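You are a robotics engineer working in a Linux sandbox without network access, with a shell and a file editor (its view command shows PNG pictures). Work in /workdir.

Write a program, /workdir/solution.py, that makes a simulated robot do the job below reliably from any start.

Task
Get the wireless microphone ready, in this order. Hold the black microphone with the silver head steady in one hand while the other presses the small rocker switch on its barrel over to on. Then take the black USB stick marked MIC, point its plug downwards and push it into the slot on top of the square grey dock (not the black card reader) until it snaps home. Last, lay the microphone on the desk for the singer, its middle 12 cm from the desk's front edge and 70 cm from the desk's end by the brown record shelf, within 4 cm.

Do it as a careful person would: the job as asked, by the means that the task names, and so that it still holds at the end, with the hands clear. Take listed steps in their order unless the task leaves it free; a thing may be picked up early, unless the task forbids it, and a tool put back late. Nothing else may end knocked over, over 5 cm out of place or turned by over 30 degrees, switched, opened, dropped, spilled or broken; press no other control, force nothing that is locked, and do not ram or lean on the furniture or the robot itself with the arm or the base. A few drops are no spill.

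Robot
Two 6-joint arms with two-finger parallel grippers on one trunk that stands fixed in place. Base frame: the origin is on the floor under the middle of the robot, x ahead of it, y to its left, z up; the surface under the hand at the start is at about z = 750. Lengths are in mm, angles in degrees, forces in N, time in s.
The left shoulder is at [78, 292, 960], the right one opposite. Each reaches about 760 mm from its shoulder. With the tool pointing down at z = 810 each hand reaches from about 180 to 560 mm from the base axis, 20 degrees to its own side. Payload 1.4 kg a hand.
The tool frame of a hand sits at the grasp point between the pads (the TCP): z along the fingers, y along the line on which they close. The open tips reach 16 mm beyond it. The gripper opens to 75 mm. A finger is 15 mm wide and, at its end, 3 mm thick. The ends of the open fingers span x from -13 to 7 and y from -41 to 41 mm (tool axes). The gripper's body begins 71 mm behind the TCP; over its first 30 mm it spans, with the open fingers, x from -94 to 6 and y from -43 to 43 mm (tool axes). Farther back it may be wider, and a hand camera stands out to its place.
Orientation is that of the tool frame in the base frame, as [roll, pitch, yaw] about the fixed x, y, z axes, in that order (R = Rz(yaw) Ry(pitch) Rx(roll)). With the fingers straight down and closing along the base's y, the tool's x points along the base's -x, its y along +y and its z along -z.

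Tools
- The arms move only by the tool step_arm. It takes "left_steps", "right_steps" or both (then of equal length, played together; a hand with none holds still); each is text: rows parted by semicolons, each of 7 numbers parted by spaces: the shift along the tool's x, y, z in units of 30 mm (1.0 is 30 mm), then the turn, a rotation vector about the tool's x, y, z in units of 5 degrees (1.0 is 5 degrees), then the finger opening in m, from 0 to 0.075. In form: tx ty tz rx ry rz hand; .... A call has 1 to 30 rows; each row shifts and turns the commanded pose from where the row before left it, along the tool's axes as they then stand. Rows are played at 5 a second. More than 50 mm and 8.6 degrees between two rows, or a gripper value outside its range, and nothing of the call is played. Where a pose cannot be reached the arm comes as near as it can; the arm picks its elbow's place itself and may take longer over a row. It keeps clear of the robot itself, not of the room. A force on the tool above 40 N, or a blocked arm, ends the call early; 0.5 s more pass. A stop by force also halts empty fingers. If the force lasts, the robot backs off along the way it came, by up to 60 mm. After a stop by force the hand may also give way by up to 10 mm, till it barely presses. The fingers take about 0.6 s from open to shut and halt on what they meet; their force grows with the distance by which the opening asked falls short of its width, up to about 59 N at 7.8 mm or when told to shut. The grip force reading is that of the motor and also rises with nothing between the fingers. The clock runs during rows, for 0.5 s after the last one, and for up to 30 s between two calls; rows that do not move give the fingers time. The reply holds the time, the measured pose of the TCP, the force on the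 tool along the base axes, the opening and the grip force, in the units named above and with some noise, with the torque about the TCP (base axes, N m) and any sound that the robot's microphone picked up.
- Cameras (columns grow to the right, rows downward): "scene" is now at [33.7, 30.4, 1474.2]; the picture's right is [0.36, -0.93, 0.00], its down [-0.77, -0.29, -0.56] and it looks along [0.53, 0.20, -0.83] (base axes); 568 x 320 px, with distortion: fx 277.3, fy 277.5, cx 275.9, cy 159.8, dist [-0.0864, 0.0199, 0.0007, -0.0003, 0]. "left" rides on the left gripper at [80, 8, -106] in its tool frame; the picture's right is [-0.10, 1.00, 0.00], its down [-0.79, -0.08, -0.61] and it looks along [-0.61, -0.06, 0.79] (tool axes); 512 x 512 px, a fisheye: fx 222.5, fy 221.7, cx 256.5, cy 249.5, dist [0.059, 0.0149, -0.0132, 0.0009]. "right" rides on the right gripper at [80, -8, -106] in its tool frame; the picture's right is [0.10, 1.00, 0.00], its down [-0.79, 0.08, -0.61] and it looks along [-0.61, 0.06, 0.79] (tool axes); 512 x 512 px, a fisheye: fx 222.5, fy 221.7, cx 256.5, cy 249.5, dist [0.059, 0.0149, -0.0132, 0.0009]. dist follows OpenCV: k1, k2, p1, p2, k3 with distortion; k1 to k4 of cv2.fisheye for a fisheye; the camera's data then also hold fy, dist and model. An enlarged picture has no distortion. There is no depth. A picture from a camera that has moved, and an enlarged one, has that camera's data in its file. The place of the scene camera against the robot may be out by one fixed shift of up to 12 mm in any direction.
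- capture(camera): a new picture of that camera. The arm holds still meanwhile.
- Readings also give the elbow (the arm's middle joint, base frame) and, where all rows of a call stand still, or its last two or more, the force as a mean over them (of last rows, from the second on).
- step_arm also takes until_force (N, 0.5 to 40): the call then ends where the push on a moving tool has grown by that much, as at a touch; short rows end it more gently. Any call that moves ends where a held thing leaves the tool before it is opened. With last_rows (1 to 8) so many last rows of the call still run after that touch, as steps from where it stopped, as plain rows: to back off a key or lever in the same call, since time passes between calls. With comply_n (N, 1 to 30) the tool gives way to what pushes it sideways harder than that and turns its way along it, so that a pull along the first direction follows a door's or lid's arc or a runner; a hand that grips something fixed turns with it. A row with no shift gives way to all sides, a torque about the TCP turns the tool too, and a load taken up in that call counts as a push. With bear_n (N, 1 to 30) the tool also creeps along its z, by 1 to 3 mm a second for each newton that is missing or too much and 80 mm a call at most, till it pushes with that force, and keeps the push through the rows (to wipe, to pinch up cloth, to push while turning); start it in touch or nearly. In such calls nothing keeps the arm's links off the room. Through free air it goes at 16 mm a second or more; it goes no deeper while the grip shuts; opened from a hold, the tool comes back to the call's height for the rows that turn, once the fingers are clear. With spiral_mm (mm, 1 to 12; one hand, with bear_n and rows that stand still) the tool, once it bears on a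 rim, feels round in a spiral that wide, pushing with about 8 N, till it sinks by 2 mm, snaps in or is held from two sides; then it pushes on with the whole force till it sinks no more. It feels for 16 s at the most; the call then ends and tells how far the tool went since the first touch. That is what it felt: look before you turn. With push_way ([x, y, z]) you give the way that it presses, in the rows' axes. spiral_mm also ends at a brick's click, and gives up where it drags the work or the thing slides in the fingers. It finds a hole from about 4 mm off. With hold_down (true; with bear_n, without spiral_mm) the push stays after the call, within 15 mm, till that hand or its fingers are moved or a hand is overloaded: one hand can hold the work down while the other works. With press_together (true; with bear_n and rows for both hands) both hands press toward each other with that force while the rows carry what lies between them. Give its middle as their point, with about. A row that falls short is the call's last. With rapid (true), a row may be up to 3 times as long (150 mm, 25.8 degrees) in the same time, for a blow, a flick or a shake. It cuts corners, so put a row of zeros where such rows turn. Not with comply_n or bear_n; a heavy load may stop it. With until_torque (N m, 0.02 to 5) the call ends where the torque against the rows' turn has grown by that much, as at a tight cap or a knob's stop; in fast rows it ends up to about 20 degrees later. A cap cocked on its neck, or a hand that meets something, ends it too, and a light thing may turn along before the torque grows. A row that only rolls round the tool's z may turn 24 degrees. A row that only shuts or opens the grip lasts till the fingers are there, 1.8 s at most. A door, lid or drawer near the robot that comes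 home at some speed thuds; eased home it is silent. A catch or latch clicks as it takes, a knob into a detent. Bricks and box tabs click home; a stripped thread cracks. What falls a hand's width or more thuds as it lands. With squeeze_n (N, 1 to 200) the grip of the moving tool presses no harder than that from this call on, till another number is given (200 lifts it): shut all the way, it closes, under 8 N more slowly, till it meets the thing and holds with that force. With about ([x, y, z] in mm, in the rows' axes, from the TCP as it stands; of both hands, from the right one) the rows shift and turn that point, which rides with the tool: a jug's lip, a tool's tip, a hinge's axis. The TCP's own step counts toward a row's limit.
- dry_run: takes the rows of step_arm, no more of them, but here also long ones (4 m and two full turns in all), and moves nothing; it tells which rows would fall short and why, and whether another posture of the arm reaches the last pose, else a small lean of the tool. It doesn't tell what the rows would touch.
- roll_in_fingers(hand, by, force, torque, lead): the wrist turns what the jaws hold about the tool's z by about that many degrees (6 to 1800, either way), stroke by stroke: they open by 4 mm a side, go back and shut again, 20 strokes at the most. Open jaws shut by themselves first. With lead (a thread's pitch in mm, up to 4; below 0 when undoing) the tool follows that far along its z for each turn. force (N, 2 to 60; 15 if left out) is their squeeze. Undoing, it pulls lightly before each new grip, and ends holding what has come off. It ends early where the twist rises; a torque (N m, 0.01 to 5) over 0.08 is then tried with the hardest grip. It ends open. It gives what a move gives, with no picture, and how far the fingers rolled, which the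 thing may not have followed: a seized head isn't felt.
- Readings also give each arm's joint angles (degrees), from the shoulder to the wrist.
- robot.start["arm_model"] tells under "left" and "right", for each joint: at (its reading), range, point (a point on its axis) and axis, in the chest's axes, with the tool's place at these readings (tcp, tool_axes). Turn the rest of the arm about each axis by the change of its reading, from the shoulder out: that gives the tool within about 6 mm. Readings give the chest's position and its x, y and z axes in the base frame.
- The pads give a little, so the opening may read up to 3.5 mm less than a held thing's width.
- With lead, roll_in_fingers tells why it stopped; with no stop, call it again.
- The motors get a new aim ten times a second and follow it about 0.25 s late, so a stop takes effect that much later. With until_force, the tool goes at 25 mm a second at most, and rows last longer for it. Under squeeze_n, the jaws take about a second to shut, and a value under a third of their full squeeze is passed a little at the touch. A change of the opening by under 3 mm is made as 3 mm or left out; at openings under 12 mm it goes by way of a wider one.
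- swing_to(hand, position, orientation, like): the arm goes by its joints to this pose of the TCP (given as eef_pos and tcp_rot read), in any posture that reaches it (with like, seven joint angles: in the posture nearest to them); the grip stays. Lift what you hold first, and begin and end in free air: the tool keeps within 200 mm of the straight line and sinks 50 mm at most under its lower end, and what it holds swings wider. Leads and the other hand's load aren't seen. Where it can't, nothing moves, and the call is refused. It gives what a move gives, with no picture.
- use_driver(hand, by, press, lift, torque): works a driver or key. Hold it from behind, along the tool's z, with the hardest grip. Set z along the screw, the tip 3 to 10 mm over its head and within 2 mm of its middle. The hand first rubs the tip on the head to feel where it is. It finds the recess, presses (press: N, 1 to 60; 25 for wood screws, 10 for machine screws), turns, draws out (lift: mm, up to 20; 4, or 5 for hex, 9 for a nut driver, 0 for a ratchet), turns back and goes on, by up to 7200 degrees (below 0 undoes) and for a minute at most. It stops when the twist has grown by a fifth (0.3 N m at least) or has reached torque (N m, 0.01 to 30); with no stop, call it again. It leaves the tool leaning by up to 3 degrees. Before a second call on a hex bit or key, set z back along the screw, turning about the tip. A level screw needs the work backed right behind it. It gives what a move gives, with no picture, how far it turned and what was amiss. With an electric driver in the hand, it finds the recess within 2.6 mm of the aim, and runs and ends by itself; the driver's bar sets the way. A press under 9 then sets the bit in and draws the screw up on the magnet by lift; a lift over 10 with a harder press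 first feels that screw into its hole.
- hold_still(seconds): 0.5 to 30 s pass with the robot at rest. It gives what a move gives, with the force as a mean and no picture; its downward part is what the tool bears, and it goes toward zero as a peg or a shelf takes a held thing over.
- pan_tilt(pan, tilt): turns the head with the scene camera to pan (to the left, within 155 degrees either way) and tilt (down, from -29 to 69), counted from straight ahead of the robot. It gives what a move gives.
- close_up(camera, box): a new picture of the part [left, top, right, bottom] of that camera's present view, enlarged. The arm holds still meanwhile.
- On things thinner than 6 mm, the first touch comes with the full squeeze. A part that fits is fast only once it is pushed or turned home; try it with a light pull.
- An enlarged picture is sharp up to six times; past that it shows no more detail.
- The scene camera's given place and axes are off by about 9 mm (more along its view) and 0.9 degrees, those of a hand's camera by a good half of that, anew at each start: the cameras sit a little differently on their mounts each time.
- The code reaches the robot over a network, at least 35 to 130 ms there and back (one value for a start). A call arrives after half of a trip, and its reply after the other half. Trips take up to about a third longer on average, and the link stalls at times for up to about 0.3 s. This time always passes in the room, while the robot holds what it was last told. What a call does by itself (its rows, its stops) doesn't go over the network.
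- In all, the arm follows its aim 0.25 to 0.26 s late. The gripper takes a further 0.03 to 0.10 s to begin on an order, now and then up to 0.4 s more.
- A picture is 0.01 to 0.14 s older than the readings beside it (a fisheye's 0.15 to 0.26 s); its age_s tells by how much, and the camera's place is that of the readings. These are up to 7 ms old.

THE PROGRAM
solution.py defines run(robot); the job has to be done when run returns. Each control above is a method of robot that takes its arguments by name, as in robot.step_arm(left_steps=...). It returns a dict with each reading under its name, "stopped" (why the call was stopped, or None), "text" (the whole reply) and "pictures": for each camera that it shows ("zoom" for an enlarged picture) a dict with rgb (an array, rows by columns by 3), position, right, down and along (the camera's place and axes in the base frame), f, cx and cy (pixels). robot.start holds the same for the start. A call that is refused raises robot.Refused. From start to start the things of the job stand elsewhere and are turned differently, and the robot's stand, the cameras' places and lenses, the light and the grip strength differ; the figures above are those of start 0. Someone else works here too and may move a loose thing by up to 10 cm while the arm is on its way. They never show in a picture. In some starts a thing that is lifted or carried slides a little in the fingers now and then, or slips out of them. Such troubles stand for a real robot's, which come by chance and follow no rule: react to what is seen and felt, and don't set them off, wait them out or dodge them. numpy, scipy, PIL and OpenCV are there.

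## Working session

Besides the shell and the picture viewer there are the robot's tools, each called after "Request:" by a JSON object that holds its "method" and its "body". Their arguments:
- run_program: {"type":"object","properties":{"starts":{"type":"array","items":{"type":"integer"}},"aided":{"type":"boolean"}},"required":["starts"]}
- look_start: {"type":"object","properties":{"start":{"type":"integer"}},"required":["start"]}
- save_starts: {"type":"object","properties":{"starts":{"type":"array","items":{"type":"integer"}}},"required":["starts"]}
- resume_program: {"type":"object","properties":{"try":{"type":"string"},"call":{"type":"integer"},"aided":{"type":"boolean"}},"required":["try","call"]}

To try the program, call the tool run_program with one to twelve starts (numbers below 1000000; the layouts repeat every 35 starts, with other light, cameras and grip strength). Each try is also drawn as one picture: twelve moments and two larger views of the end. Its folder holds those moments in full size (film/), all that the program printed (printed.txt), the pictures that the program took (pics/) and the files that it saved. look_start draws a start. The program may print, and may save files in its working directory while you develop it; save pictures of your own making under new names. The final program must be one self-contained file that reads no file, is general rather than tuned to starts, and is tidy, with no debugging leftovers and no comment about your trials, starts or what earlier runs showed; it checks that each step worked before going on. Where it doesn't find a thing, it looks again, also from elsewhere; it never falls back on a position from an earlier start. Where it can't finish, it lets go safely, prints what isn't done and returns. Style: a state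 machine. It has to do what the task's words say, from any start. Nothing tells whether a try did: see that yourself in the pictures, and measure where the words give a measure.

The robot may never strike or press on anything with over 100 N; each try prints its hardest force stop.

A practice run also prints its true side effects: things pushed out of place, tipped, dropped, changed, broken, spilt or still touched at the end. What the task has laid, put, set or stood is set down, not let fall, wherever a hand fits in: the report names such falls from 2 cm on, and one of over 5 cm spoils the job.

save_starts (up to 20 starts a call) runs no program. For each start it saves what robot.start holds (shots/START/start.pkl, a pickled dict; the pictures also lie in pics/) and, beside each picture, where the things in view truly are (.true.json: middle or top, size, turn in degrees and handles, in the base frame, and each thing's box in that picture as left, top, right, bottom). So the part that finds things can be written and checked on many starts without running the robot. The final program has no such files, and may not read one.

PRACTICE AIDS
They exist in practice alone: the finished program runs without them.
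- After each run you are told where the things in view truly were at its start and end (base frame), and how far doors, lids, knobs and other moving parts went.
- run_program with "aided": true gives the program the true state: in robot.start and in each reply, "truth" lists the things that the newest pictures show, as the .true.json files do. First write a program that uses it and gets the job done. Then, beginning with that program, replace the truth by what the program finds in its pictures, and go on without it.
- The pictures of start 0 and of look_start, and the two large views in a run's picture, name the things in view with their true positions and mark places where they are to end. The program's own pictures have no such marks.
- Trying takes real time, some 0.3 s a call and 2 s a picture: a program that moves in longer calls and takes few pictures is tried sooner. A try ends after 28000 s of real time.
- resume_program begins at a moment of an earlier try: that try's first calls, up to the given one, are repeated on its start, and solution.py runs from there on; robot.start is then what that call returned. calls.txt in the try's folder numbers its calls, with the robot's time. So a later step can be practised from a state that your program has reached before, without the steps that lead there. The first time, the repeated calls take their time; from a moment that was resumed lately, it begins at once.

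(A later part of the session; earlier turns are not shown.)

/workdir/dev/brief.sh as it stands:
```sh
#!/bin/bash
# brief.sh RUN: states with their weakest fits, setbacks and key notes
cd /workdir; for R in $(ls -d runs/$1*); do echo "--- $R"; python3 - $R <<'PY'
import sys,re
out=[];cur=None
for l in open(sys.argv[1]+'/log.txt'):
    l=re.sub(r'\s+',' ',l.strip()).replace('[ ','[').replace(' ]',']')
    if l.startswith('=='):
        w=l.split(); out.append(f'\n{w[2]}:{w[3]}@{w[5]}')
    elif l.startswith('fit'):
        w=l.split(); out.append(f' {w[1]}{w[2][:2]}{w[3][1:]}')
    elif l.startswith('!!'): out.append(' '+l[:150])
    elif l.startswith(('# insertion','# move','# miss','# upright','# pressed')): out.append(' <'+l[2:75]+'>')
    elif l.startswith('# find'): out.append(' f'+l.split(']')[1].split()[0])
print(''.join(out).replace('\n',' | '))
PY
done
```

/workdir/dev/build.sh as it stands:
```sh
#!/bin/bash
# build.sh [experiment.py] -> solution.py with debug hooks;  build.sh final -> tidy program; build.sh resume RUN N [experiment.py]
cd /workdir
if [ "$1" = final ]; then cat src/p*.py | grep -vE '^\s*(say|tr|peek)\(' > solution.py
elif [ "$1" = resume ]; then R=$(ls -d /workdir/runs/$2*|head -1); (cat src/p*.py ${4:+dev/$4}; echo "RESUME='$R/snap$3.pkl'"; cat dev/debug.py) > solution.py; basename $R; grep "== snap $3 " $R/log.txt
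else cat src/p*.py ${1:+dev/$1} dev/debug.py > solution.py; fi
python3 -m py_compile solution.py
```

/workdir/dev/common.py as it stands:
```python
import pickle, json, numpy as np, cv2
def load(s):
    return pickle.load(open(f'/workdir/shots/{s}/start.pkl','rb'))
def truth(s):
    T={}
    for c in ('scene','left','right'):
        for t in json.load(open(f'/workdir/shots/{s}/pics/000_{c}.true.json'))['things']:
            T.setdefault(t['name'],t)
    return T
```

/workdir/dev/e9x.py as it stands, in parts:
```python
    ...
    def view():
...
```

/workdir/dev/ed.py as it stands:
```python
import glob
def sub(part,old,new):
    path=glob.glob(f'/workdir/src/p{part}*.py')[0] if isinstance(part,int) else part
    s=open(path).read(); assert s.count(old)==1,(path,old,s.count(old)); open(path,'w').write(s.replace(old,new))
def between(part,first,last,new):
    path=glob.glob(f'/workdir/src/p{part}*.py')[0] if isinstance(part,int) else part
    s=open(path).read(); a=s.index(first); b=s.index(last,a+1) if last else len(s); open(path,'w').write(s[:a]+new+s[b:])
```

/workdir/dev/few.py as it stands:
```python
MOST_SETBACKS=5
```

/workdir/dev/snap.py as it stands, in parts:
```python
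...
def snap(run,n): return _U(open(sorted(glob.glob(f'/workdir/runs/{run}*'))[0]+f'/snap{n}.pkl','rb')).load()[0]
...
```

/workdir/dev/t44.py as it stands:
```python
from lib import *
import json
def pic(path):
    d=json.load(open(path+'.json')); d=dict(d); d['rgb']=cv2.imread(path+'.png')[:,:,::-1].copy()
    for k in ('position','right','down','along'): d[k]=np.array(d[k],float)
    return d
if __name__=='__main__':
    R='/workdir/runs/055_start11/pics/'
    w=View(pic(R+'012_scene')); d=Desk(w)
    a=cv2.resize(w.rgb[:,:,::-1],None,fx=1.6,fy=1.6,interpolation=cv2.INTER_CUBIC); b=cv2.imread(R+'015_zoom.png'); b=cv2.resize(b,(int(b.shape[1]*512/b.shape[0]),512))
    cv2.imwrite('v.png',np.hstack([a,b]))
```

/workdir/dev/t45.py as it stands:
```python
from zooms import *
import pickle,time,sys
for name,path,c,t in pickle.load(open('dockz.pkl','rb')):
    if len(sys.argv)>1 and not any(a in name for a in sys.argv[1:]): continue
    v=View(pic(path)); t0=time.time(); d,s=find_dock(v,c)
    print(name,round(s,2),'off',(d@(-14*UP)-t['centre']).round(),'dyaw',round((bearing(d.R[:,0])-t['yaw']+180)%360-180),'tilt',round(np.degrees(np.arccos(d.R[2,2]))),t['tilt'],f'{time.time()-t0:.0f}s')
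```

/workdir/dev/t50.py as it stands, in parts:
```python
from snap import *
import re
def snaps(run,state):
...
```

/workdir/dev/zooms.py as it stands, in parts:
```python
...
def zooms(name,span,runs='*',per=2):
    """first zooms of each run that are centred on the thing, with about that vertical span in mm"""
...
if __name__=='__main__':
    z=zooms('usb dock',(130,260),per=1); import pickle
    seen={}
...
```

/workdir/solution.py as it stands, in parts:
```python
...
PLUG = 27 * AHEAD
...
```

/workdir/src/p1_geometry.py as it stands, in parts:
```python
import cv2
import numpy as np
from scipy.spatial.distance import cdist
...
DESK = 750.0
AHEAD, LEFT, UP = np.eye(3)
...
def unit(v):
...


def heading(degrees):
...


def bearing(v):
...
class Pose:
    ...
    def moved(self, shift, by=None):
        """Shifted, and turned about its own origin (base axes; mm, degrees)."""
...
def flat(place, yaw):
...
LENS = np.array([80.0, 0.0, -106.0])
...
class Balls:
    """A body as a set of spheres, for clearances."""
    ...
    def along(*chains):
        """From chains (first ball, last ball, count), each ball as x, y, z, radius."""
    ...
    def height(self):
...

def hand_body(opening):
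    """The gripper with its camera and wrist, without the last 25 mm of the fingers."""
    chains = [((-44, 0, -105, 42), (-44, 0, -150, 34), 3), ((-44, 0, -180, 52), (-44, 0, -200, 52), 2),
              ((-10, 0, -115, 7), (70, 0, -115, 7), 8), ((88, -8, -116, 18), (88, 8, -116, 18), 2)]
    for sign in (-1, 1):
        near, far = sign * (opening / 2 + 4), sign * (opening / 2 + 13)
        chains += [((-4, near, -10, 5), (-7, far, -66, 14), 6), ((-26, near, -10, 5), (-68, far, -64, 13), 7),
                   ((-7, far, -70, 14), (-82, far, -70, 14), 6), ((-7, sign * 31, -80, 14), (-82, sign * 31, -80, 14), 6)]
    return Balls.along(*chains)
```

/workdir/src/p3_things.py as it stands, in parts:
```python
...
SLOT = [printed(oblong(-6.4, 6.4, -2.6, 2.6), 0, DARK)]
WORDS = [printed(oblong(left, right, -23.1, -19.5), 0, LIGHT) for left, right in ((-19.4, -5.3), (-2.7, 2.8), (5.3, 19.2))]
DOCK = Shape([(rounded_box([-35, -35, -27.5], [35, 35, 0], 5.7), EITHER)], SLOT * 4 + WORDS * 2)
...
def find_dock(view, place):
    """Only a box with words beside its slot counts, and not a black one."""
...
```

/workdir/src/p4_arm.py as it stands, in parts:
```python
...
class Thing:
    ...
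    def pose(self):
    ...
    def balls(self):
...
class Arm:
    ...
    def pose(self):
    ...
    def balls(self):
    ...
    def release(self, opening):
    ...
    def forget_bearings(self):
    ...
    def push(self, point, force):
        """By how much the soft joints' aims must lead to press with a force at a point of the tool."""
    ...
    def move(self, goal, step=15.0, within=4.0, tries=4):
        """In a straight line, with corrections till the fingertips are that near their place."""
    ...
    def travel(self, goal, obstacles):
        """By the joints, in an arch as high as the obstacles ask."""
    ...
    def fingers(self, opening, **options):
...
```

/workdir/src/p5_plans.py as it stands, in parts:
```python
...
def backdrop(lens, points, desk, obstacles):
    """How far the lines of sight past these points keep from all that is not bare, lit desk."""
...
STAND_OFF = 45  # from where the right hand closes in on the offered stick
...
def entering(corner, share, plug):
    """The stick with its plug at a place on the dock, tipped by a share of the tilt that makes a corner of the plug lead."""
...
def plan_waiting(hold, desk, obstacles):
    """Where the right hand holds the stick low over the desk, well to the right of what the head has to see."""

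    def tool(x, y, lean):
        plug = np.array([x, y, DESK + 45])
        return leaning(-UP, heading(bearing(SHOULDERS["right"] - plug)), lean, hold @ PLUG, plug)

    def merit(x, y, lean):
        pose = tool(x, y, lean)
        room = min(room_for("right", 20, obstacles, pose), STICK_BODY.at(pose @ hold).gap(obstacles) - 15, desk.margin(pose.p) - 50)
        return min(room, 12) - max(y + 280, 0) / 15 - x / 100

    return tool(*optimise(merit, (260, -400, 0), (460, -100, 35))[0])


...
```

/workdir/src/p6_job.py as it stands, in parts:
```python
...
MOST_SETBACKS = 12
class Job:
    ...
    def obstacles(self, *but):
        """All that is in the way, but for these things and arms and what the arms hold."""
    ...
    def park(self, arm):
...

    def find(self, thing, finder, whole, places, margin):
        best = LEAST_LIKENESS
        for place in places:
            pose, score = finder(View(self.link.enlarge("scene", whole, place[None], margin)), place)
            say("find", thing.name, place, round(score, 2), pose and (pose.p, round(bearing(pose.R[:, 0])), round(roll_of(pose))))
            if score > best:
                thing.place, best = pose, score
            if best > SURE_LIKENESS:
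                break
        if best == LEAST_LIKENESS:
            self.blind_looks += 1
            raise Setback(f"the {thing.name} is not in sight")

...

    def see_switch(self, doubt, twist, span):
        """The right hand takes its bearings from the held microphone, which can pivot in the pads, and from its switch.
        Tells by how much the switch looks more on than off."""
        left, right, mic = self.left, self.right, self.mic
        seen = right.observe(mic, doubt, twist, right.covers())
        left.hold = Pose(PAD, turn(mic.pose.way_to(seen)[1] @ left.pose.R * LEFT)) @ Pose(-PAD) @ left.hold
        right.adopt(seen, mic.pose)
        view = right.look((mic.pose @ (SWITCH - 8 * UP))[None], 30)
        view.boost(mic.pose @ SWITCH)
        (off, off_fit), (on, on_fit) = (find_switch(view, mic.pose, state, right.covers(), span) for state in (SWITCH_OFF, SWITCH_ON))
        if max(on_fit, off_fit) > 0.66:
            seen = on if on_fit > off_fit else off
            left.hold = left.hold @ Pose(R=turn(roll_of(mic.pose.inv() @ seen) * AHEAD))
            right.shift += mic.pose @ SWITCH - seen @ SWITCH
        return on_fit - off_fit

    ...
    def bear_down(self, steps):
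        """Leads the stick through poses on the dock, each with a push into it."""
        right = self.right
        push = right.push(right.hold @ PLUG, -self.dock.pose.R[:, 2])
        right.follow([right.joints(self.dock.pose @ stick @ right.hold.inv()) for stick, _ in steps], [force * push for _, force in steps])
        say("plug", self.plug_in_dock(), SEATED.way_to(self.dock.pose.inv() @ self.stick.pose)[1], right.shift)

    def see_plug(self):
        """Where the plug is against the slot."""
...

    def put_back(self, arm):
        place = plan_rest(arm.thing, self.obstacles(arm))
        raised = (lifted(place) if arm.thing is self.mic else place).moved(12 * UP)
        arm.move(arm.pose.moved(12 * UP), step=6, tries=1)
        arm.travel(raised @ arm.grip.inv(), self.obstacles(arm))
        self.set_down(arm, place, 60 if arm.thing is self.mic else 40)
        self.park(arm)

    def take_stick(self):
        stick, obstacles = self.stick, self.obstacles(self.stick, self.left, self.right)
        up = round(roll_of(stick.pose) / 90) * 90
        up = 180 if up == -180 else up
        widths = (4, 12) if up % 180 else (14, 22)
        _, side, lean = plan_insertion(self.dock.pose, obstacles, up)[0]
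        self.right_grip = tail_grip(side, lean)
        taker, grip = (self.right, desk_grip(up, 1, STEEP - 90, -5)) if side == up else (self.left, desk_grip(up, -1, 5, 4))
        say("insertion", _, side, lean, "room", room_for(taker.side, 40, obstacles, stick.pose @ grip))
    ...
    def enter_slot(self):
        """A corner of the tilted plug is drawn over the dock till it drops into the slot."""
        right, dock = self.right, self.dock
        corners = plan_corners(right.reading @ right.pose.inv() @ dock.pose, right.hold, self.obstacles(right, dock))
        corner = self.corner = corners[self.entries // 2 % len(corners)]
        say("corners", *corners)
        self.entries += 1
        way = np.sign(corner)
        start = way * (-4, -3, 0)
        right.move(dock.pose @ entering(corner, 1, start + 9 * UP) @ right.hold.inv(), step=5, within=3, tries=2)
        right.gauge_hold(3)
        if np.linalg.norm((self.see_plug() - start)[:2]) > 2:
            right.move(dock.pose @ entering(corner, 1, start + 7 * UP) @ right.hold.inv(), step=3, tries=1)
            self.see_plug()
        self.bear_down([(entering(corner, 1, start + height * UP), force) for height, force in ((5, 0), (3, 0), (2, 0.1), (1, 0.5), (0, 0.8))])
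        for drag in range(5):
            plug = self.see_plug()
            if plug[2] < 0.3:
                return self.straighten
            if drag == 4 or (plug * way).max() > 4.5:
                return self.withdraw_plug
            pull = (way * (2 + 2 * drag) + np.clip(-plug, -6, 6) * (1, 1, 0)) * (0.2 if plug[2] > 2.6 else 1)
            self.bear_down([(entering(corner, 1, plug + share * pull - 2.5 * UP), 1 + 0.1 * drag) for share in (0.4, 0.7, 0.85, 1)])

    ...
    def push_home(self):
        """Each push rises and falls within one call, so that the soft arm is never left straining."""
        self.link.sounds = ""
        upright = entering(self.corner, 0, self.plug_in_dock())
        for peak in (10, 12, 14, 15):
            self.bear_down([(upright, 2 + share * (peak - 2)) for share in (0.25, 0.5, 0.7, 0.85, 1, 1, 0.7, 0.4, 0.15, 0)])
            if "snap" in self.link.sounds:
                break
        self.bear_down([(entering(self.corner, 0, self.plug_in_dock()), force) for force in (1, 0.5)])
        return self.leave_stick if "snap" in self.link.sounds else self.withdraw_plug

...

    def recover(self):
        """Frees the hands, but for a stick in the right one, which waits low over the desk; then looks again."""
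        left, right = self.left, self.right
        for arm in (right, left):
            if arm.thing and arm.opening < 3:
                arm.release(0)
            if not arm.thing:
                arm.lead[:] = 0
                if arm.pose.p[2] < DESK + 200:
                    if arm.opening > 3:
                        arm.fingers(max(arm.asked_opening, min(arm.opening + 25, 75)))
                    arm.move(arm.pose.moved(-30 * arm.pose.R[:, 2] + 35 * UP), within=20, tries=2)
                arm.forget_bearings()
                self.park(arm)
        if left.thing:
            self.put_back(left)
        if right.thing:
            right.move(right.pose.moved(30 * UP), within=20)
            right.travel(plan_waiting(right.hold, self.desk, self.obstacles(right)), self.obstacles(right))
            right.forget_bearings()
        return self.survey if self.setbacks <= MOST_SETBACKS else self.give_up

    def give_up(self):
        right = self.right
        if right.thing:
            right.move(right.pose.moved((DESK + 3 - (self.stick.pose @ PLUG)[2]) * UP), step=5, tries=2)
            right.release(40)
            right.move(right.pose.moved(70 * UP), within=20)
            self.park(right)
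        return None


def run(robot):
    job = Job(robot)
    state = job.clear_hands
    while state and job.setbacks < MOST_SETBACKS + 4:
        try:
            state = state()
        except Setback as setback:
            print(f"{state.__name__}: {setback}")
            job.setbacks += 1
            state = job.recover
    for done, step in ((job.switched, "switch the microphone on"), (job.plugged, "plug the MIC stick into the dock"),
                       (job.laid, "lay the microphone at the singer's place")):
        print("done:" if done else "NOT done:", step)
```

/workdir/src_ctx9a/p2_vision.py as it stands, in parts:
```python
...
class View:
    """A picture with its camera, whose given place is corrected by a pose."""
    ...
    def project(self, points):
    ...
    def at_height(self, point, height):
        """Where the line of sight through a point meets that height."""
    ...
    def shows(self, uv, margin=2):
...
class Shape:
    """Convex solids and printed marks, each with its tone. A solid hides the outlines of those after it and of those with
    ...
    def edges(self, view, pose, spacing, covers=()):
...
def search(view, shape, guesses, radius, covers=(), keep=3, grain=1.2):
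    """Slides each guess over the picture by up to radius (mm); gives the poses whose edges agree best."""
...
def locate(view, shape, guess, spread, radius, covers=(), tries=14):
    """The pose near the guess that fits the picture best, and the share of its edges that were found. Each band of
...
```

```bash
cd /workdir; dev/brief.sh 060_start11 | cut -c1-3000; grep "T dock" runs/060_start11/log.txt; for s in 4 8 9 12; do sed -n '/push_home/,/leave_stick/p' runs/060_start$s/log.txt | grep -c "n11"; done;  for r in 052_start0 052_start5 052_start13 052_start10 055_start1 055_start17 058; do sed -n '/push_home/,/leave_stick/p' runs/$r*/log.txt | grep -c "n1[1-9]"; done
```

```text
--- runs/060_start11
 | 0:clear_hands@0 | 1:survey@7 f0.0 f0.94 f0.43 f0.41 f0.39 f0.35 f0.34 !! survey: the dock is not in sight | 2:recover@17 | 3:survey@17 f0.92 f0.68 f0.32 f0.39 f0.38 f0.35 f0.47 f0.5 f0.0 f0.57 f0.91 | 4:gauge_cameras@31 0ot.56 1ot.78 2ot.99 | 5:take_mic@43 3mi.98 4mi.72 | 6:offer_mic@58 5mi.92 6mi.92 7of.83 8on.50 | 7:press_switch@66 9mi.93 10of.75 11on.34 12mi.93 13of.72 14on.41 <pressed (1.6, 1.3) true [412.0, 57.0, 796.0] tilt 81 roll 6 yaw -81 sw [4> 15mi.91 16of.57 17on.87 | 8:return_mic@84 | 9:survey@100 f0.47 f0.92 f0.65 f0.37 f0.35 f0.37 f0.34 f0.48 f0.5 f0.0 f0.55 f0.91 | 10:take_stick@115 <insertion 20.0 90 30 room 16.872715439333877> 18st.93 19st.93 | 11:hand_over@126 20st.98 21ot.53 !! hand_over: the left hand does not see the right fingers where it should be | 12:recover@133 | 13:survey@149 f0.45 f0.91 f0.65 f0.31 f0.37 f0.34 f0.33 f0.51 f0.51 f0.0 f0.56 f0.91 | 14:take_stick@164 <insertion 20.0 90 30 room 14.92588872965083> 22st.90 23st.92 | 15:hand_over@177 24st.97 25ot.48 !! hand_over: the left hand does not see the right fingers where it should be | 16:recover@184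 | 17:survey@200 f0.47 f0.91 f0.67 f0.32 f0.39 f0.38 f0.32 f0.5 f0.5 f0.0 f0.57 f0.92 | 18:take_stick@215 <insertion 20.0 90 30 room 12.442062245730513> 26st.92 27st.95 | 19:hand_over@226 28st.97 29ot.60 30ot.50 31ot.53 32ot.63 33ot.41 34ot.50 35ot.85 36ot.50 | 20:aim_stick@252 37st.93 38do.74 39do.83 40st.93 | 21:enter_slot@262 41st.86 42do.81 43do.79 44do.75 | 22:straighten@274 45do.79 <upright [-3.4 1.4 -2.1]> | 23:push_home@280 | 24:withdraw_plug@285 46do.82 | 25:enter_slot@288 47st.88 48do.79 49do.77 50do.73 | 26:straighten@299 51do.78 <upright [-5.5 1.1 -2.5]> | 27:push_home@305 | 28:withdraw_plug@310 52do.41 53do.74 | 29:enter_slot@314 54st.64 55st.69 56do.68 57do.67 58do.47 59do.41 | 30:straighten@326 60do.50 61do.36 <upright [-15.2 1.1 -2.]> | 31:push_home@332 | 32:withdraw_plug@337 62do.61 63do.61 | 33:enter_slot@340 64st.63 65st.70 66do.68 67do.69 68do.69 | 34:straighten@352 69do.47 70do.38 <upright [-14.8 -0.4 -1.6]> | 35:withdraw_plug@358 71do.56 72do.56 | 36:enter_slot@361 73st.84 74do.65 75do.65 76do.68 77do.59 78do.59 | 37:straighten@373 79do.55 80do.35 <upright [-10.4 -6.4 -2.6]> | 38:push_home@379 | 39:withdraw_plug@384 81do.58 82do.58 | 40:enter_slot@387 83st.89 84do.66 85do.67 86do.60 87do.60 | 41:straighten@398 88do.51 89do.51 <upright [-12.7 -3.7 -2.1]> | 42:push_home@404 | 43:withdraw_plug@409 !! withdraw_plug: the plug does not go into the slot | 44:recover@410 | 45:survey@413 f0.33 f0.39 f0.78 | 46:aim_stick@419 90st.93 !! aim_stick: the right arm cannot reach that far | 47:recover@421 | 48:survey@423 f0.78 | 49:aim_stick@427 91st.61 92st.61 !! aim_stick: the right arm cannot reach that far | 50:recover@429 | 51:give_up@431
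   T dock [522, -14, 780] yaw -130.0 tilt 21
   T dock [527, -15, 780] yaw -128.0 tilt 21
   T dock [533, -22, 779] yaw -130.0 tilt 29
   T dock [536, -19, 779] yaw -132.0 tilt 29
   T dock [540, -20, 779] yaw -132.0 tilt 29
   T dock [544, -16, 779] yaw -134.0 tilt 29
   T dock [548, -14, 779] yaw -134.0 tilt 29
   T dock [552, -15, 779] yaw -133.0 tilt 29
   T dock [556, -14, 779] yaw -132.0 tilt 28
2
1
2
4
2
4
2
1
3
1
0
```

```bash
cd /workdir/dev; grep "find dock" ../runs/060_start11/log.txt | head -8; cat > t53.py <<'E'
from zooms import *
ims=[]
for name,path,c,t in zooms('usb dock',(130,260),runs='060',per=2):
    v=View(pic(path)); d,s=find_dock(v,c)
    print(name,path[-8:],c,round(s,2),'off',(d@(-14*UP)-t['centre']).round(),'dyaw',round((bearing(d.R[:,0])-t['yaw']+180)%360-180),'tilt',round(np.degrees(np.arccos(d.R[2,2]))),t['tilt'])
    if 'start11' in name:
        im=v.rgb[:,:,::-1].copy()
        for u in v.project(d@DOCK.edges(v,d,3.0)[0]):
            if v.shows(u): im[int(u[1]+0.5),int(u[0]+0.5)]=(0,0,255)
        ims.append(im)
        guesses = [flat(v.at_height(c, DESK + 18) + 11 * UP, yaw) for yaw in range(0, 360, 10)]
        for st in search(v, Shape([], SLOT * 3 + WORDS), guesses, 45, keep=5, grain=0.7): print('    ',st.p,round(bearing(st.R[:,0])))
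cv2.imwrite('v.png',np.hstack(ims))
E
python3 t53.py
```

```text
# find dock [595. -28. 750.] 0.43 (array([575.5, -72.7, 781. ]), 80, 4)
# find dock [ 361. -373.  750.] 0.41 (array([ 397.2, -415.9,  784.8]), 47, -6)
# find dock [559.  74. 750.] 0.39 (array([493.8,  82. , 783.1]), 90, 5)
# find dock [ 355. -415.  750.] 0.35 (array([ 333. , -404.2,  789.1]), 132, 14)
# find dock [ 454. -460.  750.] 0.34 (array([ 485.8, -437.4,  779.4]), -120, 3)
# find dock [592. -25. 750.] 0.68 (array([540.4, -19.7, 794.6]), 53, -21)
# find dock [ 358. -376.  750.] 0.32 (array([ 341.6, -401.5,  788.9]), -148, 8)
# find dock [ 478. -490.  750.] 0.39 (array([ 525.8, -454.8,  784.7]), 161, 9)
060_start11 015_zoom [594.8 -27.  750. ] 0.43 off [ 52. -58. -12.] dyaw -151 tilt 5 21
     [587.5 -68.2 787.2] -120
     [576.5 -71.6 778.9] 80
     [564.2 -18.1 765.9] 50
     [564.2 -18.1 765.9] 40
     [586.9 -71.  787. ] -110
060_start11 027_zoom [590.1 -21.3 750. ] 0.67 off [24. -6.  2.] dyaw -177 tilt 25 21
     [559.9 -19.8 766.6] 40
     [560.4 -19.9 767. ] 50
     [559.3 -19.7 766.2] -130
     [560.  -19.1 766.7] -140
     [560.5 -19.2 767.1] -120
060_start12 010_zoom [549.5 -39.1 750. ] 0.84 off [-10.   1.   4.] dyaw -2 tilt 5 0
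060_start12 155_zoom [549.5 -39.1 750. ] 0.84 off [-10.   2.   3.] dyaw -2 tilt 5 0
060_start3 009_zoom [ 544.4 -134.1  750. ] 0.98 off [8. 8. 0.] dyaw 0 tilt 1 0
060_start3 100_zoom [ 544.4 -134.1  750. ] 0.98 off [8. 8. 0.] dyaw 0 tilt 1 0
060_start4 010_zoom [665.9 -43.1 750. ] 0.89 off [21. -0. -1.] dyaw 1 tilt 3 5
060_start4 101_zoom [665.9 -43.1 750. ] 0.89 off [21. -0. -1.] dyaw 2 tilt 3 5
060_start6 011_zoom [551.2 -56.8 750. ] 0.99 off [17.  4.  0.] dyaw 1 tilt 1 0
060_start6 105_zoom [551.2 -56.8 750. ] 0.99 off [17.  4.  0.] dyaw 1 tilt 1 0
060_start7 008_zoom [ 579.9 -108.1  750. ] 0.96 off [17.  9.  1.] dyaw 0 tilt 2 0
060_start7 150_zoom [ 579.9 -108.1  750. ] 0.96 off [18.  8.  1.] dyaw 0 tilt 2 0
060_start8 008_zoom [ 656.9 -129.9  750. ] 0.97 off [17. -6.  1.] dyaw 0 tilt 7 6
060_start8 120_zoom [ 656.9 -129.9  750. ] 0.97 off [17. -6.  1.] dyaw 0 tilt 7 6
060_start9 008_zoom [ 557.5 -107.5  750. ] 0.98 off [-8.  1. -1.] dyaw 1 tilt 3 4
060_start9 053_zoom [ 557.4 -106.   750. ] 0.98 off [-8.  1. -1.] dyaw 1 tilt 3 4
```

View /workdir/dev/v.png

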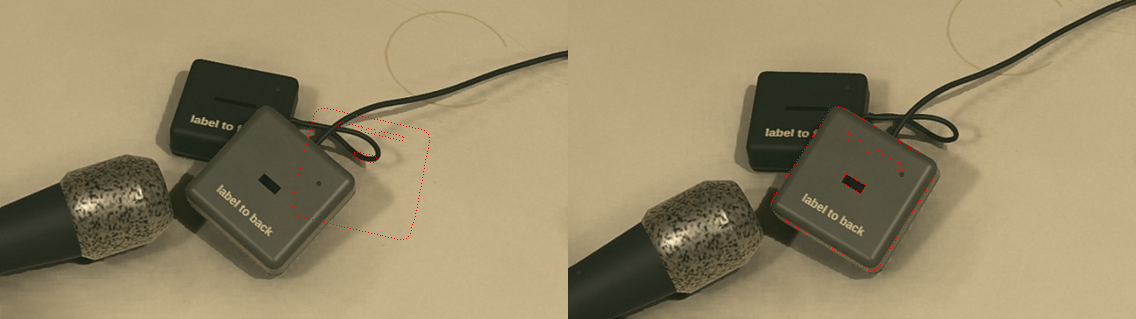

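```bash
cd /workdir/dev; cat > /tmp/ed1.py <<'E'
from ed import *
between(3,'    guesses = [flat(view.at_height(place, DESK + 18)','    fits = [locate(view, DOCK, Pose','''    tilts = [np.zeros(3)] + [18 * heading(way) for way in range(0, 360, 60)]
    guesses = [flat(view.at_height(place, DESK + 18) + 11 * UP, yaw).moved(0, by) for yaw in range(0, 360, 10) for by in tilts]
    starts = search(view, DOCK, guesses, 45, keep=3, grain=1.0)
''')
E
PYTHONPATH=. python3 /tmp/ed1.py; python3 - <<'E'
from zooms import *
import pickle
z=zooms('usb dock',(130,260),runs='060',per=1)+zooms('usb dock',(130,260),runs='0[56][05]',per=0)[:0]
z+=[r for r in zooms('usb dock',(130,260),runs='060',per=8) if 'start11' in r[0]][1:]
z+=[r for r in pickle.load(open('dockz.pkl','rb')) if r[0][:3] in('005','055','016','050')]
pickle.dump(z,open('dockz.pkl','wb'))
E
python3 t45.py
```

```text
060_start11 0.97 off [27. -4.  3.] dyaw 2 tilt 27 21 4s
060_start12 0.85 off [-7.  3.  2.] dyaw 1 tilt 3 0 5s
060_start3 0.98 off [7. 8. 0.] dyaw 0 tilt 1 0 4s
060_start4 0.9 off [20. -1. -0.] dyaw -2 tilt 4 5 4s
060_start6 0.99 off [17.  4.  0.] dyaw 1 tilt 1 0 4s
060_start7 0.97 off [17.  9.  2.] dyaw 1 tilt 3 0 4s
060_start8 0.97 off [17. -6.  1.] dyaw 0 tilt 7 6 5s
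060_start9 0.98 off [-8.  1. -1.] dyaw 1 tilt 3 4 4s
060_start11 0.97 off [24. -6.  3.] dyaw 3 tilt 26 21 4s
060_start11 0.97 off [24. -6.  3.] dyaw 3 tilt 26 21 4s
060_start11 0.97 off [24. -6.  3.] dyaw 3 tilt 26 21 4s
060_start11 0.97 off [24. -6.  3.] dyaw 3 tilt 26 21 4s
005_start1 0.97 off [-6.  2.  1.] dyaw 1 tilt 2 0 4s
005_start10 0.98 off [ -8. -13.   1.] dyaw -1 tilt 2 0 4s
005_start11 0.97 off [28. -3.  2.] dyaw 2 tilt 26 21 4s
005_start12 0.87 off [-10.   1.   5.] dyaw -1 tilt 7 0 4s
005_start2 0.92 off [ 21. -16.  -1.] dyaw 1 tilt 2 3 4s
005_start3 0.98 off [7. 7. 0.] dyaw 0 tilt 1 0 5s
005_start4 0.9 off [20. -1. -1.] dyaw -2 tilt 4 5 4s
005_start5 0.97 off [ 4. -9. -0.] dyaw -1 tilt 3 4 4s
005_start6 0.99 off [17.  4.  0.] dyaw 0 tilt 1 0 4s
005_start7 0.96 off [17.  9.  1.] dyaw 0 tilt 2 0 4s
005_start8 0.98 off [17. -7.  1.] dyaw 0 tilt 7 6 4s
005_start9 0.98 off [-7.  1. -2.] dyaw 1 tilt 3 4 4s
016_start0 0.95 off [ -0. -26.   1.] dyaw -3 tilt 5 4 4s
050_start27 0.99 off [ 8. -6.  1.] dyaw 1 tilt 1 0 4s
055_start1 0.98 off [-7.  2.  1.] dyaw 0 tilt 2 0 4s
055_start11 0.97 off [27. -4.  2.] dyaw 2 tilt 26 21 4s
055_start17 0.96 off [13. -8. -1.] dyaw 0 tilt 4 3 4s
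055_start2 0.91 off [ 21. -16.  -1.] dyaw 0 tilt 2 3 4s
055_start4 0.88 off [20. -1. -1.] dyaw -2 tilt 4 5 4s
055_start7 0.96 off [17.  9.  2.] dyaw 1 tilt 3 0 4s
```

```bash
cd /workdir; grep "out of reach" runs/060_start3/log.txt | head -6 | cut -c1-330; cd dev; cat > /tmp/ed1.py <<'E'
from ed import *
sub(6,'push = right.push(right.hold @ PLUG, -self.dock.pose.R[:, 2])','push = right.push(right.hold @ PLUG, -unit(self.dock.pose.R[:, 2] + UP))')
sub(6,'each with a push into it."""','each with a push into it; a more upright one, if the dock lies aslant."""')
sub(6,'for peak in (10, 12, 14, 15):','for peak in (11, 14, 17, 20, 23, 26):')
E
PYTHONPATH=. python3 /tmp/ed1.py; echo "def leave_stick(self): return None
Job.leave_stick=leave_stick
def withdraw_plug(self): return None
Job.withdraw_plug=withdraw_plug" > e22.py; cd ..; dev/build.sh resume 060_start3 15 e22.py
```

```text
286 473.8 r n26  [253.3, -343.3, 846.8] [-180.0, 16.8, 170.8] F[4.0, -1.1, 0.1] o18.2/52.3 ["right hand out of reach, approached as far as the arm can: row 24 (row 24: the arm would meet the robot's body; short by 6.0 mm and 1.0 degrees)"]
!! recover: a move fell short: out of reach
287 474.7 r n5  [252.9, -343.7, 846.8] [180.0, 16.7, 170.6] F[2.3, 0.4, -0.5] o18.2/52.3 ["right hand out of reach, approached as far as the arm can: row 1 (row 1: the arm would meet the robot's body; short by 12.0 mm and 1.0 degrees)"]
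!! recover: a move fell short: out of reach
288 475.6 r n5  [252.8, -343.7, 846.8] [180.0, 16.7, 170.6] F[2.6, 0.3, -1.1] o18.2/52.1 ["right hand out of reach, approached as far as the arm can: row 1 (row 1: the arm would meet the robot's body; short by 14.0 mm and 1.0 degrees)"]
!! recover: a move fell short: out of reach
060_start3
== snap 15 push_home call 176 t 315.7
```

Request:
{"method": "resume_program", "body": {"try": "060_start3", "call": 176, "aided": true}}

```text
start 3: the program ran to its end; ended at 328 s after 5 calls; force stops 0; side effects: receiver is still touched; picture: runs/061_start3/film.png
truly, at the start (base frame, mm): wireless microphone middle [522.0, 101.0, 772.0], turned -135.0 degrees; usb dock middle [522.0, -137.0, 764.0], turned -49.0 degrees; microphone receiver middle [410.0, -14.0, 754.0], turned -135.0 degrees; pitch wheel middle [382.0, -403.0, 790.0], turned to -0.0 degrees (shut -40.0, open 40.0); modulation wheel middle [361.0, -425.0, 790.0], turned to -0.0 degrees (shut 0.0, open 80.0); volume slider middle [338.0, -447.0, 813.0], slid to 22.0 (shut 0.0, open 44.0); reader cord middle [560.0, -50.0, 754.0]; usb stick middle [545.0, -240.0, 754.0], turned -65.0 degrees; octave down button middle [425.0, -445.0, 807.0], slid to -0.0 (shut 0.0, open 2.0); first octave c key middle [322.0, -477.0, 799.0], turned to -0.0 degrees (shut 0.0, open 3.0)
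truly, at the end (base frame, mm): wireless microphone middle [527.0, 100.0, 772.0], turned -137.0 degrees; usb dock middle [514.0, -133.0, 765.0], turned -49.0 degrees; microphone receiver middle [514.0, -134.0, 794.0], turned -49.0 degrees; reader cord middle [558.0, -48.0, 754.0]; usb stick middle [545.0, -240.0, 754.0], turned -65.0 degrees; usb stick middle [585.0, -259.0, 754.0], turned -57.0 degrees; usb stick middle [582.0, -306.0, 754.0], turned -35.0 degrees; card reader middle [622.0, 14.0, 763.0], turned -135.0 degrees; usb stick middle [561.0, -351.0, 754.0], turned -73.0 degrees; pitch wheel middle [382.0, -403.0, 790.0], turned to -0.0 degrees (shut -40.0, open 40.0); memory card middle [776.0, -11.0, 751.0], turned -125.0 degrees; octave down button middle [425.0, -445.0, 807.0], slid to -0.0 (shut 0.0, open 2.0); modulation wheel middle [361.0, -425.0, 790.0], turned to -0.0 degrees (shut 0.0, open 80.0); tape eject key middle [819.0, -247.0, 792.0], slid to -0.0 (shut 0.0, open 2.0); octave up button middle [405.0, -466.0, 807.0], slid to -0.0 (shut 0.0, open 2.0); tape stop key middle [839.0, -228.0, 792.0], slid to -0.0 (shut 0.0, open 2.0)
truly, parts that move: pitch wheel turns from -40 (shut) to 40 (open) degrees: -0 at the start, -0 to -0 on the way, -0 at the end; modulation wheel turns from 0 (shut) to 80 (open) degrees: -0 at the start, -0 to -0 on the way, -0 at the end; volume slider slides from 0 (shut) to 44 (open) mm: 22 at the start, 22 to 22 on the way, 22 at the end; octave down button slides from 0 (shut) to 2 (open) mm: -0 at the start, -0 to -0 on the way, -0 at the end; first octave c key turns from 0 (shut) to 3 (open) degrees: -0 at the start, -0 to -0 on the way, -0 at the end; first octave f key turns from 0 (shut) to 3 (open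) degrees: -0 at the start, -0 to -0 on the way, -0 at the end; first octave g key turns from 0 (shut) to 3 (open) degrees: -0 at the start, -0 to -0 on the way, -0 at the end; first octave e key turns from 0 (shut) to 3 (open) degrees: -0 at the start, -0 to -0 on the way, -0 at the end
done: switch the microphone on
NOT done: plug the MIC stick into the dock
NOT done: lay the microphone at the singer's place
```

```bash
cd /workdir; cut -c1-260 runs/061_start3/log.txt; tail -12 runs/061_start3/calls.txt | cut -c1-100
```

```text
== snap 0 push_home call 176 t 315.8
177 318.7 r n11  [512.8, -137.3, 816.3] [-177.6, 29.5, -134.9] F[1.0, 0.6, 0.8] o18.2/52.3 
# plug [ -0.8   1.7 -10.7] [ 0.2  0.  -0.5] [9.1 2.9 1.5]
178 321.5 r n11  [512.0, -137.8, 816.6] [-177.4, 29.2, -134.2] F[3.3, 0.4, -0.9] o18.2/51.8 
# plug [ -0.9   0.6 -10.4] [-0.1 -0.2  0.1] [9.1 2.9 1.5]
179 324.3 r n11  [511.7, -138.3, 816.8] [-177.8, 29.1, -135.0] F[4.7, 1.5, 0.4] o18.2/51.9 
# plug [ -0.9  -0.1 -10.3] [-0.3  0.2 -0.5] [9.1 2.9 1.5]
180 327.1 r n11  [510.7, -137.8, 815.3] [-177.5, 29.1, -134.3] F[2.4, 0.7, -0.1] o18.2/51.8 ['heard: snap']
# plug [ -1.8  -0.5 -11.8] [-0.2 -0.1  0. ] [9.1 2.9 1.5]
181 328.4 r n3  [510.9, -138.8, 815.9] [-177.4, 29.2, -134.4] F[2.8, 1.0, 2.4] o18.2/52.0 
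# plug [ -0.8  -0.9 -11.2] [-0.1 -0.2 -0.1] [9.1 2.9 1.5]
== snap 1 leave_stick call 181 t 328.4
170 307.0 s close_up
171 309.9 s step_arm
172 311.5 s step_arm
173 313.2 s step_arm
174 314.6 s step_arm
175 315.7 s hold_still
176 315.8 s close_up
177 318.7 s step_arm
178 321.5 s step_arm
179 324.3 s step_arm
180 327.1 s step_arm
181 328.4 s step_arm
```

```bash
cd /workdir/dev; cat > entries.py <<'E'
import sys,glob,re,numpy as np
np.set_printoptions(precision=1,suppress=True,linewidth=250)
num=lambda s:np.array([float(x) for x in re.findall(r'-?\d+\.?\d*',s)])
for R in sorted(sum((glob.glob(f'/workdir/runs/{a}*') for a in sys.argv[1:]),[])):
    cur=None;n=0;down=False
    for l in open(R+'/log.txt'):
        if l.startswith('# corners'):
            cs=[num(c) for c in re.findall(r'\[.*?\]',l)]; c=cs[n//2%len(cs)]; n+=1; way=np.sign(c); way[2]=1; down=False
            print(f'\n{R[-11:].lstrip("/s")} {c[:2]}',end='')
        elif l.startswith('# plug'): down=True
        elif l.startswith('# seen') and n: print(' '+('' if down else '^')+','.join(f'{x:.1f}' for x in num(l)*way),end='')
        elif l.startswith('# upright'): print('  => '+('IN' if num(l)[2]<-6 else 'no '+str(num(l)*way)),end='')
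        elif 'heard: snap' in l: print(' SNAP',end='')
print()
E
python3 entries.py 052 055_start1 055_start17 058 060_start{4,7,3,8,9,12}
```

```text
052_start0 [-1. -1.] ^-2.3,-3.0,7.3 -4.8,-2.6,1.9 -3.9,-1.1,1.1 -1.2,0.6,-0.1  => IN SNAP
052_start10 [-1.  1.] ^-0.0,-3.6,6.0 ^-1.6,-3.3,2.7 -2.5,-1.7,1.9 -2.7,-1.6,1.7 0.9,-0.1,1.5 1.0,0.0,1.6 0.1,0.7,-0.8  => IN SNAP
052_start13 [1. 1.] ^-5.8,-2.1,7.5 ^-4.6,-2.9,5.8 -4.5,-2.6,1.3 -4.3,-2.8,1.6 -0.1,0.3,0.3 -0.7,-0.7,-1.7  => IN SNAP
052_start5 [-1.  1.] ^-2.7,-2.6,8.6 -3.2,-2.9,1.8 -0.9,-1.8,1.5 0.3,-1.3,1.4 2.6,1.5,2.1 3.7,3.5,2.2
052_start5 [-1.  1.] ^-2.3,-2.1,7.8 -2.7,-3.1,1.6 -0.5,-2.0,1.5 0.3,-1.4,1.4 0.5,-0.3,1.0 0.2,0.3,-1.6  => IN SNAP
055_start1 [ 1. -1.] ^-5.3,-4.7,9.4 ^-4.7,-2.2,8.7 -4.0,-2.5,2.3 -1.3,-0.5,0.1  => IN SNAP
055_start17 [1. 1.] ^-3.0,-6.0,10.3 ^-4.4,-3.6,6.9 -4.1,-2.9,2.4 -1.2,-1.3,1.1 -0.5,-0.5,0.0  => IN SNAP
055_start17 [1. 1.] ^-3.0,-6.0,10.3 ^-4.4,-3.6,6.9 -4.1,-2.9,2.4 -1.2,-1.3,1.1 -0.5,-0.5,0.0  => IN SNAP
060_start12 [-1.  1.] ^-1.6,-3.3,8.8 ^-4.3,-3.0,5.4 -5.2,-3.4,2.0 -4.4,-1.9,1.5 -3.3,-0.9,1.4 0.1,0.5,1.2 0.1,0.4,-2.1  => IN SNAP
060_start3 [-1.  1.] ^-3.9,-4.2,6.4 -3.5,-3.3,1.4 -3.7,-3.3,1.4 -0.1,0.0,0.7 0.2,0.8,0.7 -0.1,0.8,-2.5  => IN
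060_start3 [1. 1.] ^-4.8,-2.5,9.0 -3.6,-3.5,1.4 -1.4,-1.7,0.3  => no [-1.9 -2.8 -0.2]
060_start3 [-1.  1.] ^-1.4,-1.5,8.1 ^-0.8,-2.6,6.0 -3.7,-2.8,1.2 -2.3,-0.9,0.7 -2.4,-0.7,0.9 -1.9,-0.2,0.5 -0.1,0.7,0.3
060_start3 [ 1. -1.] ^-4.7,-0.9,9.4 ^-4.3,-2.8,6.9 -5.0,-1.9,0.1  => no [-3.8 -1.6 -0.2]
060_start3 [ 1. -1.] ^-5.9,-2.6,9.9 -4.1,-3.3,0.2  => no [-2.5 -1.4 -0.8]
060_start3 [ 1. -1.] ^-5.6,-3.1,11.8 -5.1,-2.1,-0.1  => no [-3.3 -1.5 -0.4]
060_start4 [-1.  -0.5] ^-2.6,-2.8,5.8 -4.9,-5.6,1.7 -2.4,-1.7,1.6 -0.1,0.4,-3.1  => IN SNAP
060_start7 [-1. -1.] ^-4.3,-2.6,3.5 -4.1,-2.2,0.7 -4.3,-2.0,1.0 -4.0,-1.9,1.3 0.0,-0.1,-1.8  => IN
060_start7 [-1. -1.] ^-3.8,-2.3,7.0 -3.6,-2.2,0.9 -3.4,-1.9,1.2 -0.9,-0.5,0.9 -0.2,0.1,-2.0  => IN
060_start7 [-1. -1.] ^-3.0,-1.9,7.2 -2.9,-2.1,0.8 -2.9,-1.5,1.3 -0.7,0.2,-0.6  => no [-0.3  0.2  0.6]
060_start7 [-1.  1.] ^-2.3,-1.3,7.1 ^-4.3,-3.1,6.6 -3.9,-3.0,0.3  => no [-4.5 -2.1  0.4]
060_start7 [1. 1.] ^-3.2,-1.4,10.1 -4.6,-0.9,0.8 -3.3,-0.7,1.1 -1.2,-0.3,-1.7  => IN SNAP
060_start8 [-1. -1.] ^-0.9,-5.7,8.8 ^-3.5,-3.2,6.7 -4.6,-2.6,1.7 1.4,-0.2,-1.8  => IN SNAP
060_start9 [-1.  1.] ^-2.0,-3.0,8.1 -2.3,-1.8,1.1 -0.0,-2.2,1.3 -0.0,-0.5,-1.6  => IN SNAP
```

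```bash
cd /workdir/dev; cat > /tmp/ed1.py <<'E'
from ed import *
between(1,'CHEST = ','\n\n\ndef hand_body','''CHEST = Balls.along(*[((x, -350, 845, 50), (x, 350, 845, 50), 24) for x in (70, 130)],
                    *[((60, y, 900, 75), (60, y, 980, 75), 3) for y in (-300, 300)])  # the plate and the arms' feet on it''')
sub(1,'import cv2\n','from contextlib import suppress\n\nimport cv2\n')
between(6,'        for drag in range(5):','    def withdraw_plug','''        top = -9
        for drag in range(7):
            plug = self.see_plug()
            top = max(top, min(plug[2], 2.3))
            if plug[2] < max(top - 1.9, -1.5) and np.all(np.abs(plug[:2]) < (2.8, 1.8)):
                return self.straighten
            if drag == 6 or (plug * way).max() > 4.5:
                return self.withdraw_plug
            pull = (way * min(2 + 2 * drag, 9) + np.clip(-plug, -6, 6) * (1, 1, 0)) * (0.2 if plug[2] > 2.6 else 1)
            self.bear_down([(entering(corner, 1, plug + share * pull - 2.5 * UP), 1 + 0.1 * drag) for share in (0.4, 0.7, 0.85, 1)])

''')
sub(6,'for peak in (11, 14, 17, 20, 23, 26):','for peak in (11, 14, 17, 20, 24, 28, 32):')
sub(6,'''            if "snap" in self.link.sounds:
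                break
        self.bear''','''            if "snap" in self.link.sounds or peak == 14 and self.see_plug()[2] > -6:
                break
        self.bear''')
between(6,'    def recover(self):','def run(robot)','''    def recover(self):
        """Frees the hands, but for a stick in the right one, which waits low over the desk; then looks again."""
        left, right = self.left, self.right
        for arm in (right, left):
            if arm.thing and arm.opening < 3:
                arm.release(0)
            if not arm.thing:
                self.retreat(arm)
        if left.thing:
            self.put_back(left)
        if right.thing:
            with suppress(Setback):
                right.move(right.pose.moved(30 * UP), within=20, tries=2)
            with suppress(Setback):
                right.travel(plan_waiting(right.hold, self.desk, self.obstacles(right)), self.obstacles(right))
            right.forget_bearings()
        return self.survey

    def give_up(self):
        """What a hand still holds is set down where it is."""
        for arm in (self.right, self.left):
            if arm.thing:
                with suppress(Setback):
                    arm.move(arm.pose.moved(-(arm.thing.balls().height() + 2) * UP), step=5, tries=2)
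                with suppress(Setback):
                    arm.release(arm.opening + 4)
            self.retreat(arm)
        return None


''')
sub(6,'''    def find(self, thing''','''    def retreat(self, arm):
        """Takes an empty hand out of whatever it was doing."""
        arm.lead[:] = 0
        if arm.pose.p[2] < DESK + 200:
            with suppress(Setback):
                if arm.opening > 3:
                    arm.fingers(max(arm.asked_opening, min(arm.opening + 25, 75)))
                arm.move(arm.pose.moved(-30 * arm.pose.R[:, 2] + 35 * UP), within=20, tries=2)
        arm.forget_bearings()
        with suppress(Setback):
            self.park(arm)

    def find(self, thing''')
s=open('/workdir/src/p6_job.py').read()
a=s.index('    def put_back(self, arm):'); b=s.index('    def take_stick(self):'); blk=s[a:b]; s=s[:a]+s[b:]
s=s.replace('    def see_switch(self',blk+'    def see_switch(self')
s=s.replace('while state and job.setbacks < MOST_SETBACKS + 4:','while state:').replace('            state = job.recover\n','            state = job.recover if job.setbacks <= MOST_SETBACKS else job.give_up\n')
open('/workdir/src/p6_job.py','w').write(s)
E
PYTHONPATH=. python3 /tmp/ed1.py; cat >> t50.py <<'E'
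  for run in ('060_start3','060_start4','055_start2','060_start7'):
    j=snap(run,snaps(run,'enter_slot')[0]); r=j.right; print(run,end=''); t=plan_waiting(r.hold,j.desk,j.obstacles(r)); print(t@LENS)
E
python3 t50.py | tail -8; cd ..; dev/build.sh few.py; tail -22 src/p6_job.py
```

```text
060_start6   opt [ 335.9 -205.3] 80.7   opt [332.   75.7] 49.3
060_start7   opt [ 325.1 -251.6] 84.5   opt [336.8  21.5] 45.5
060_start8   opt [ 324.7 -257.6] 84.5   opt [348.5  13. ] 36.9
055_start2   opt [ 317.2 -286.6] 84.5   opt [350.7  13.8] 36.3
060_start3   opt [ 260.  -319.     3.2] 9.4[ 186.2 -311.9  946.4]
060_start4   opt [ 260.  -340.7   14.4] 9.4[ 175.2 -322.7  929.9]
055_start2   opt [ 260.  -340.7   14.4] 9.4[ 173.5 -323.4  924.5]
060_start7   opt [ 260.  -319.     3.2] 9.4[ 186.7 -311.9  943.7]
            if arm.thing:
                with suppress(Setback):
                    arm.move(arm.pose.moved(-(arm.thing.balls().height() + 2) * UP), step=5, tries=2)
                with suppress(Setback):
                    arm.release(arm.opening + 4)
            self.retreat(arm)
        return None


def run(robot):
    job = Job(robot)
    state = job.clear_hands
    while state:
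        try:
            state = state()
        except Setback as setback:
            print(f"{state.__name__}: {setback}")
            job.setbacks += 1
            state = job.recover if job.setbacks <= MOST_SETBACKS else job.give_up
    for done, step in ((job.switched, "switch the microphone on"), (job.plugged, "plug the MIC stick into the dock"),
                       (job.laid, "lay the microphone at the singer's place")):
        print("done:" if done else "NOT done:", step)
```

```bash
cd /workdir; sed -i 's/optimise(merit, (260, -400, 0)/optimise(merit, (290, -400, 0)/' src/p5_plans.py; dev/build.sh few.py
```

```text
(no output)
```

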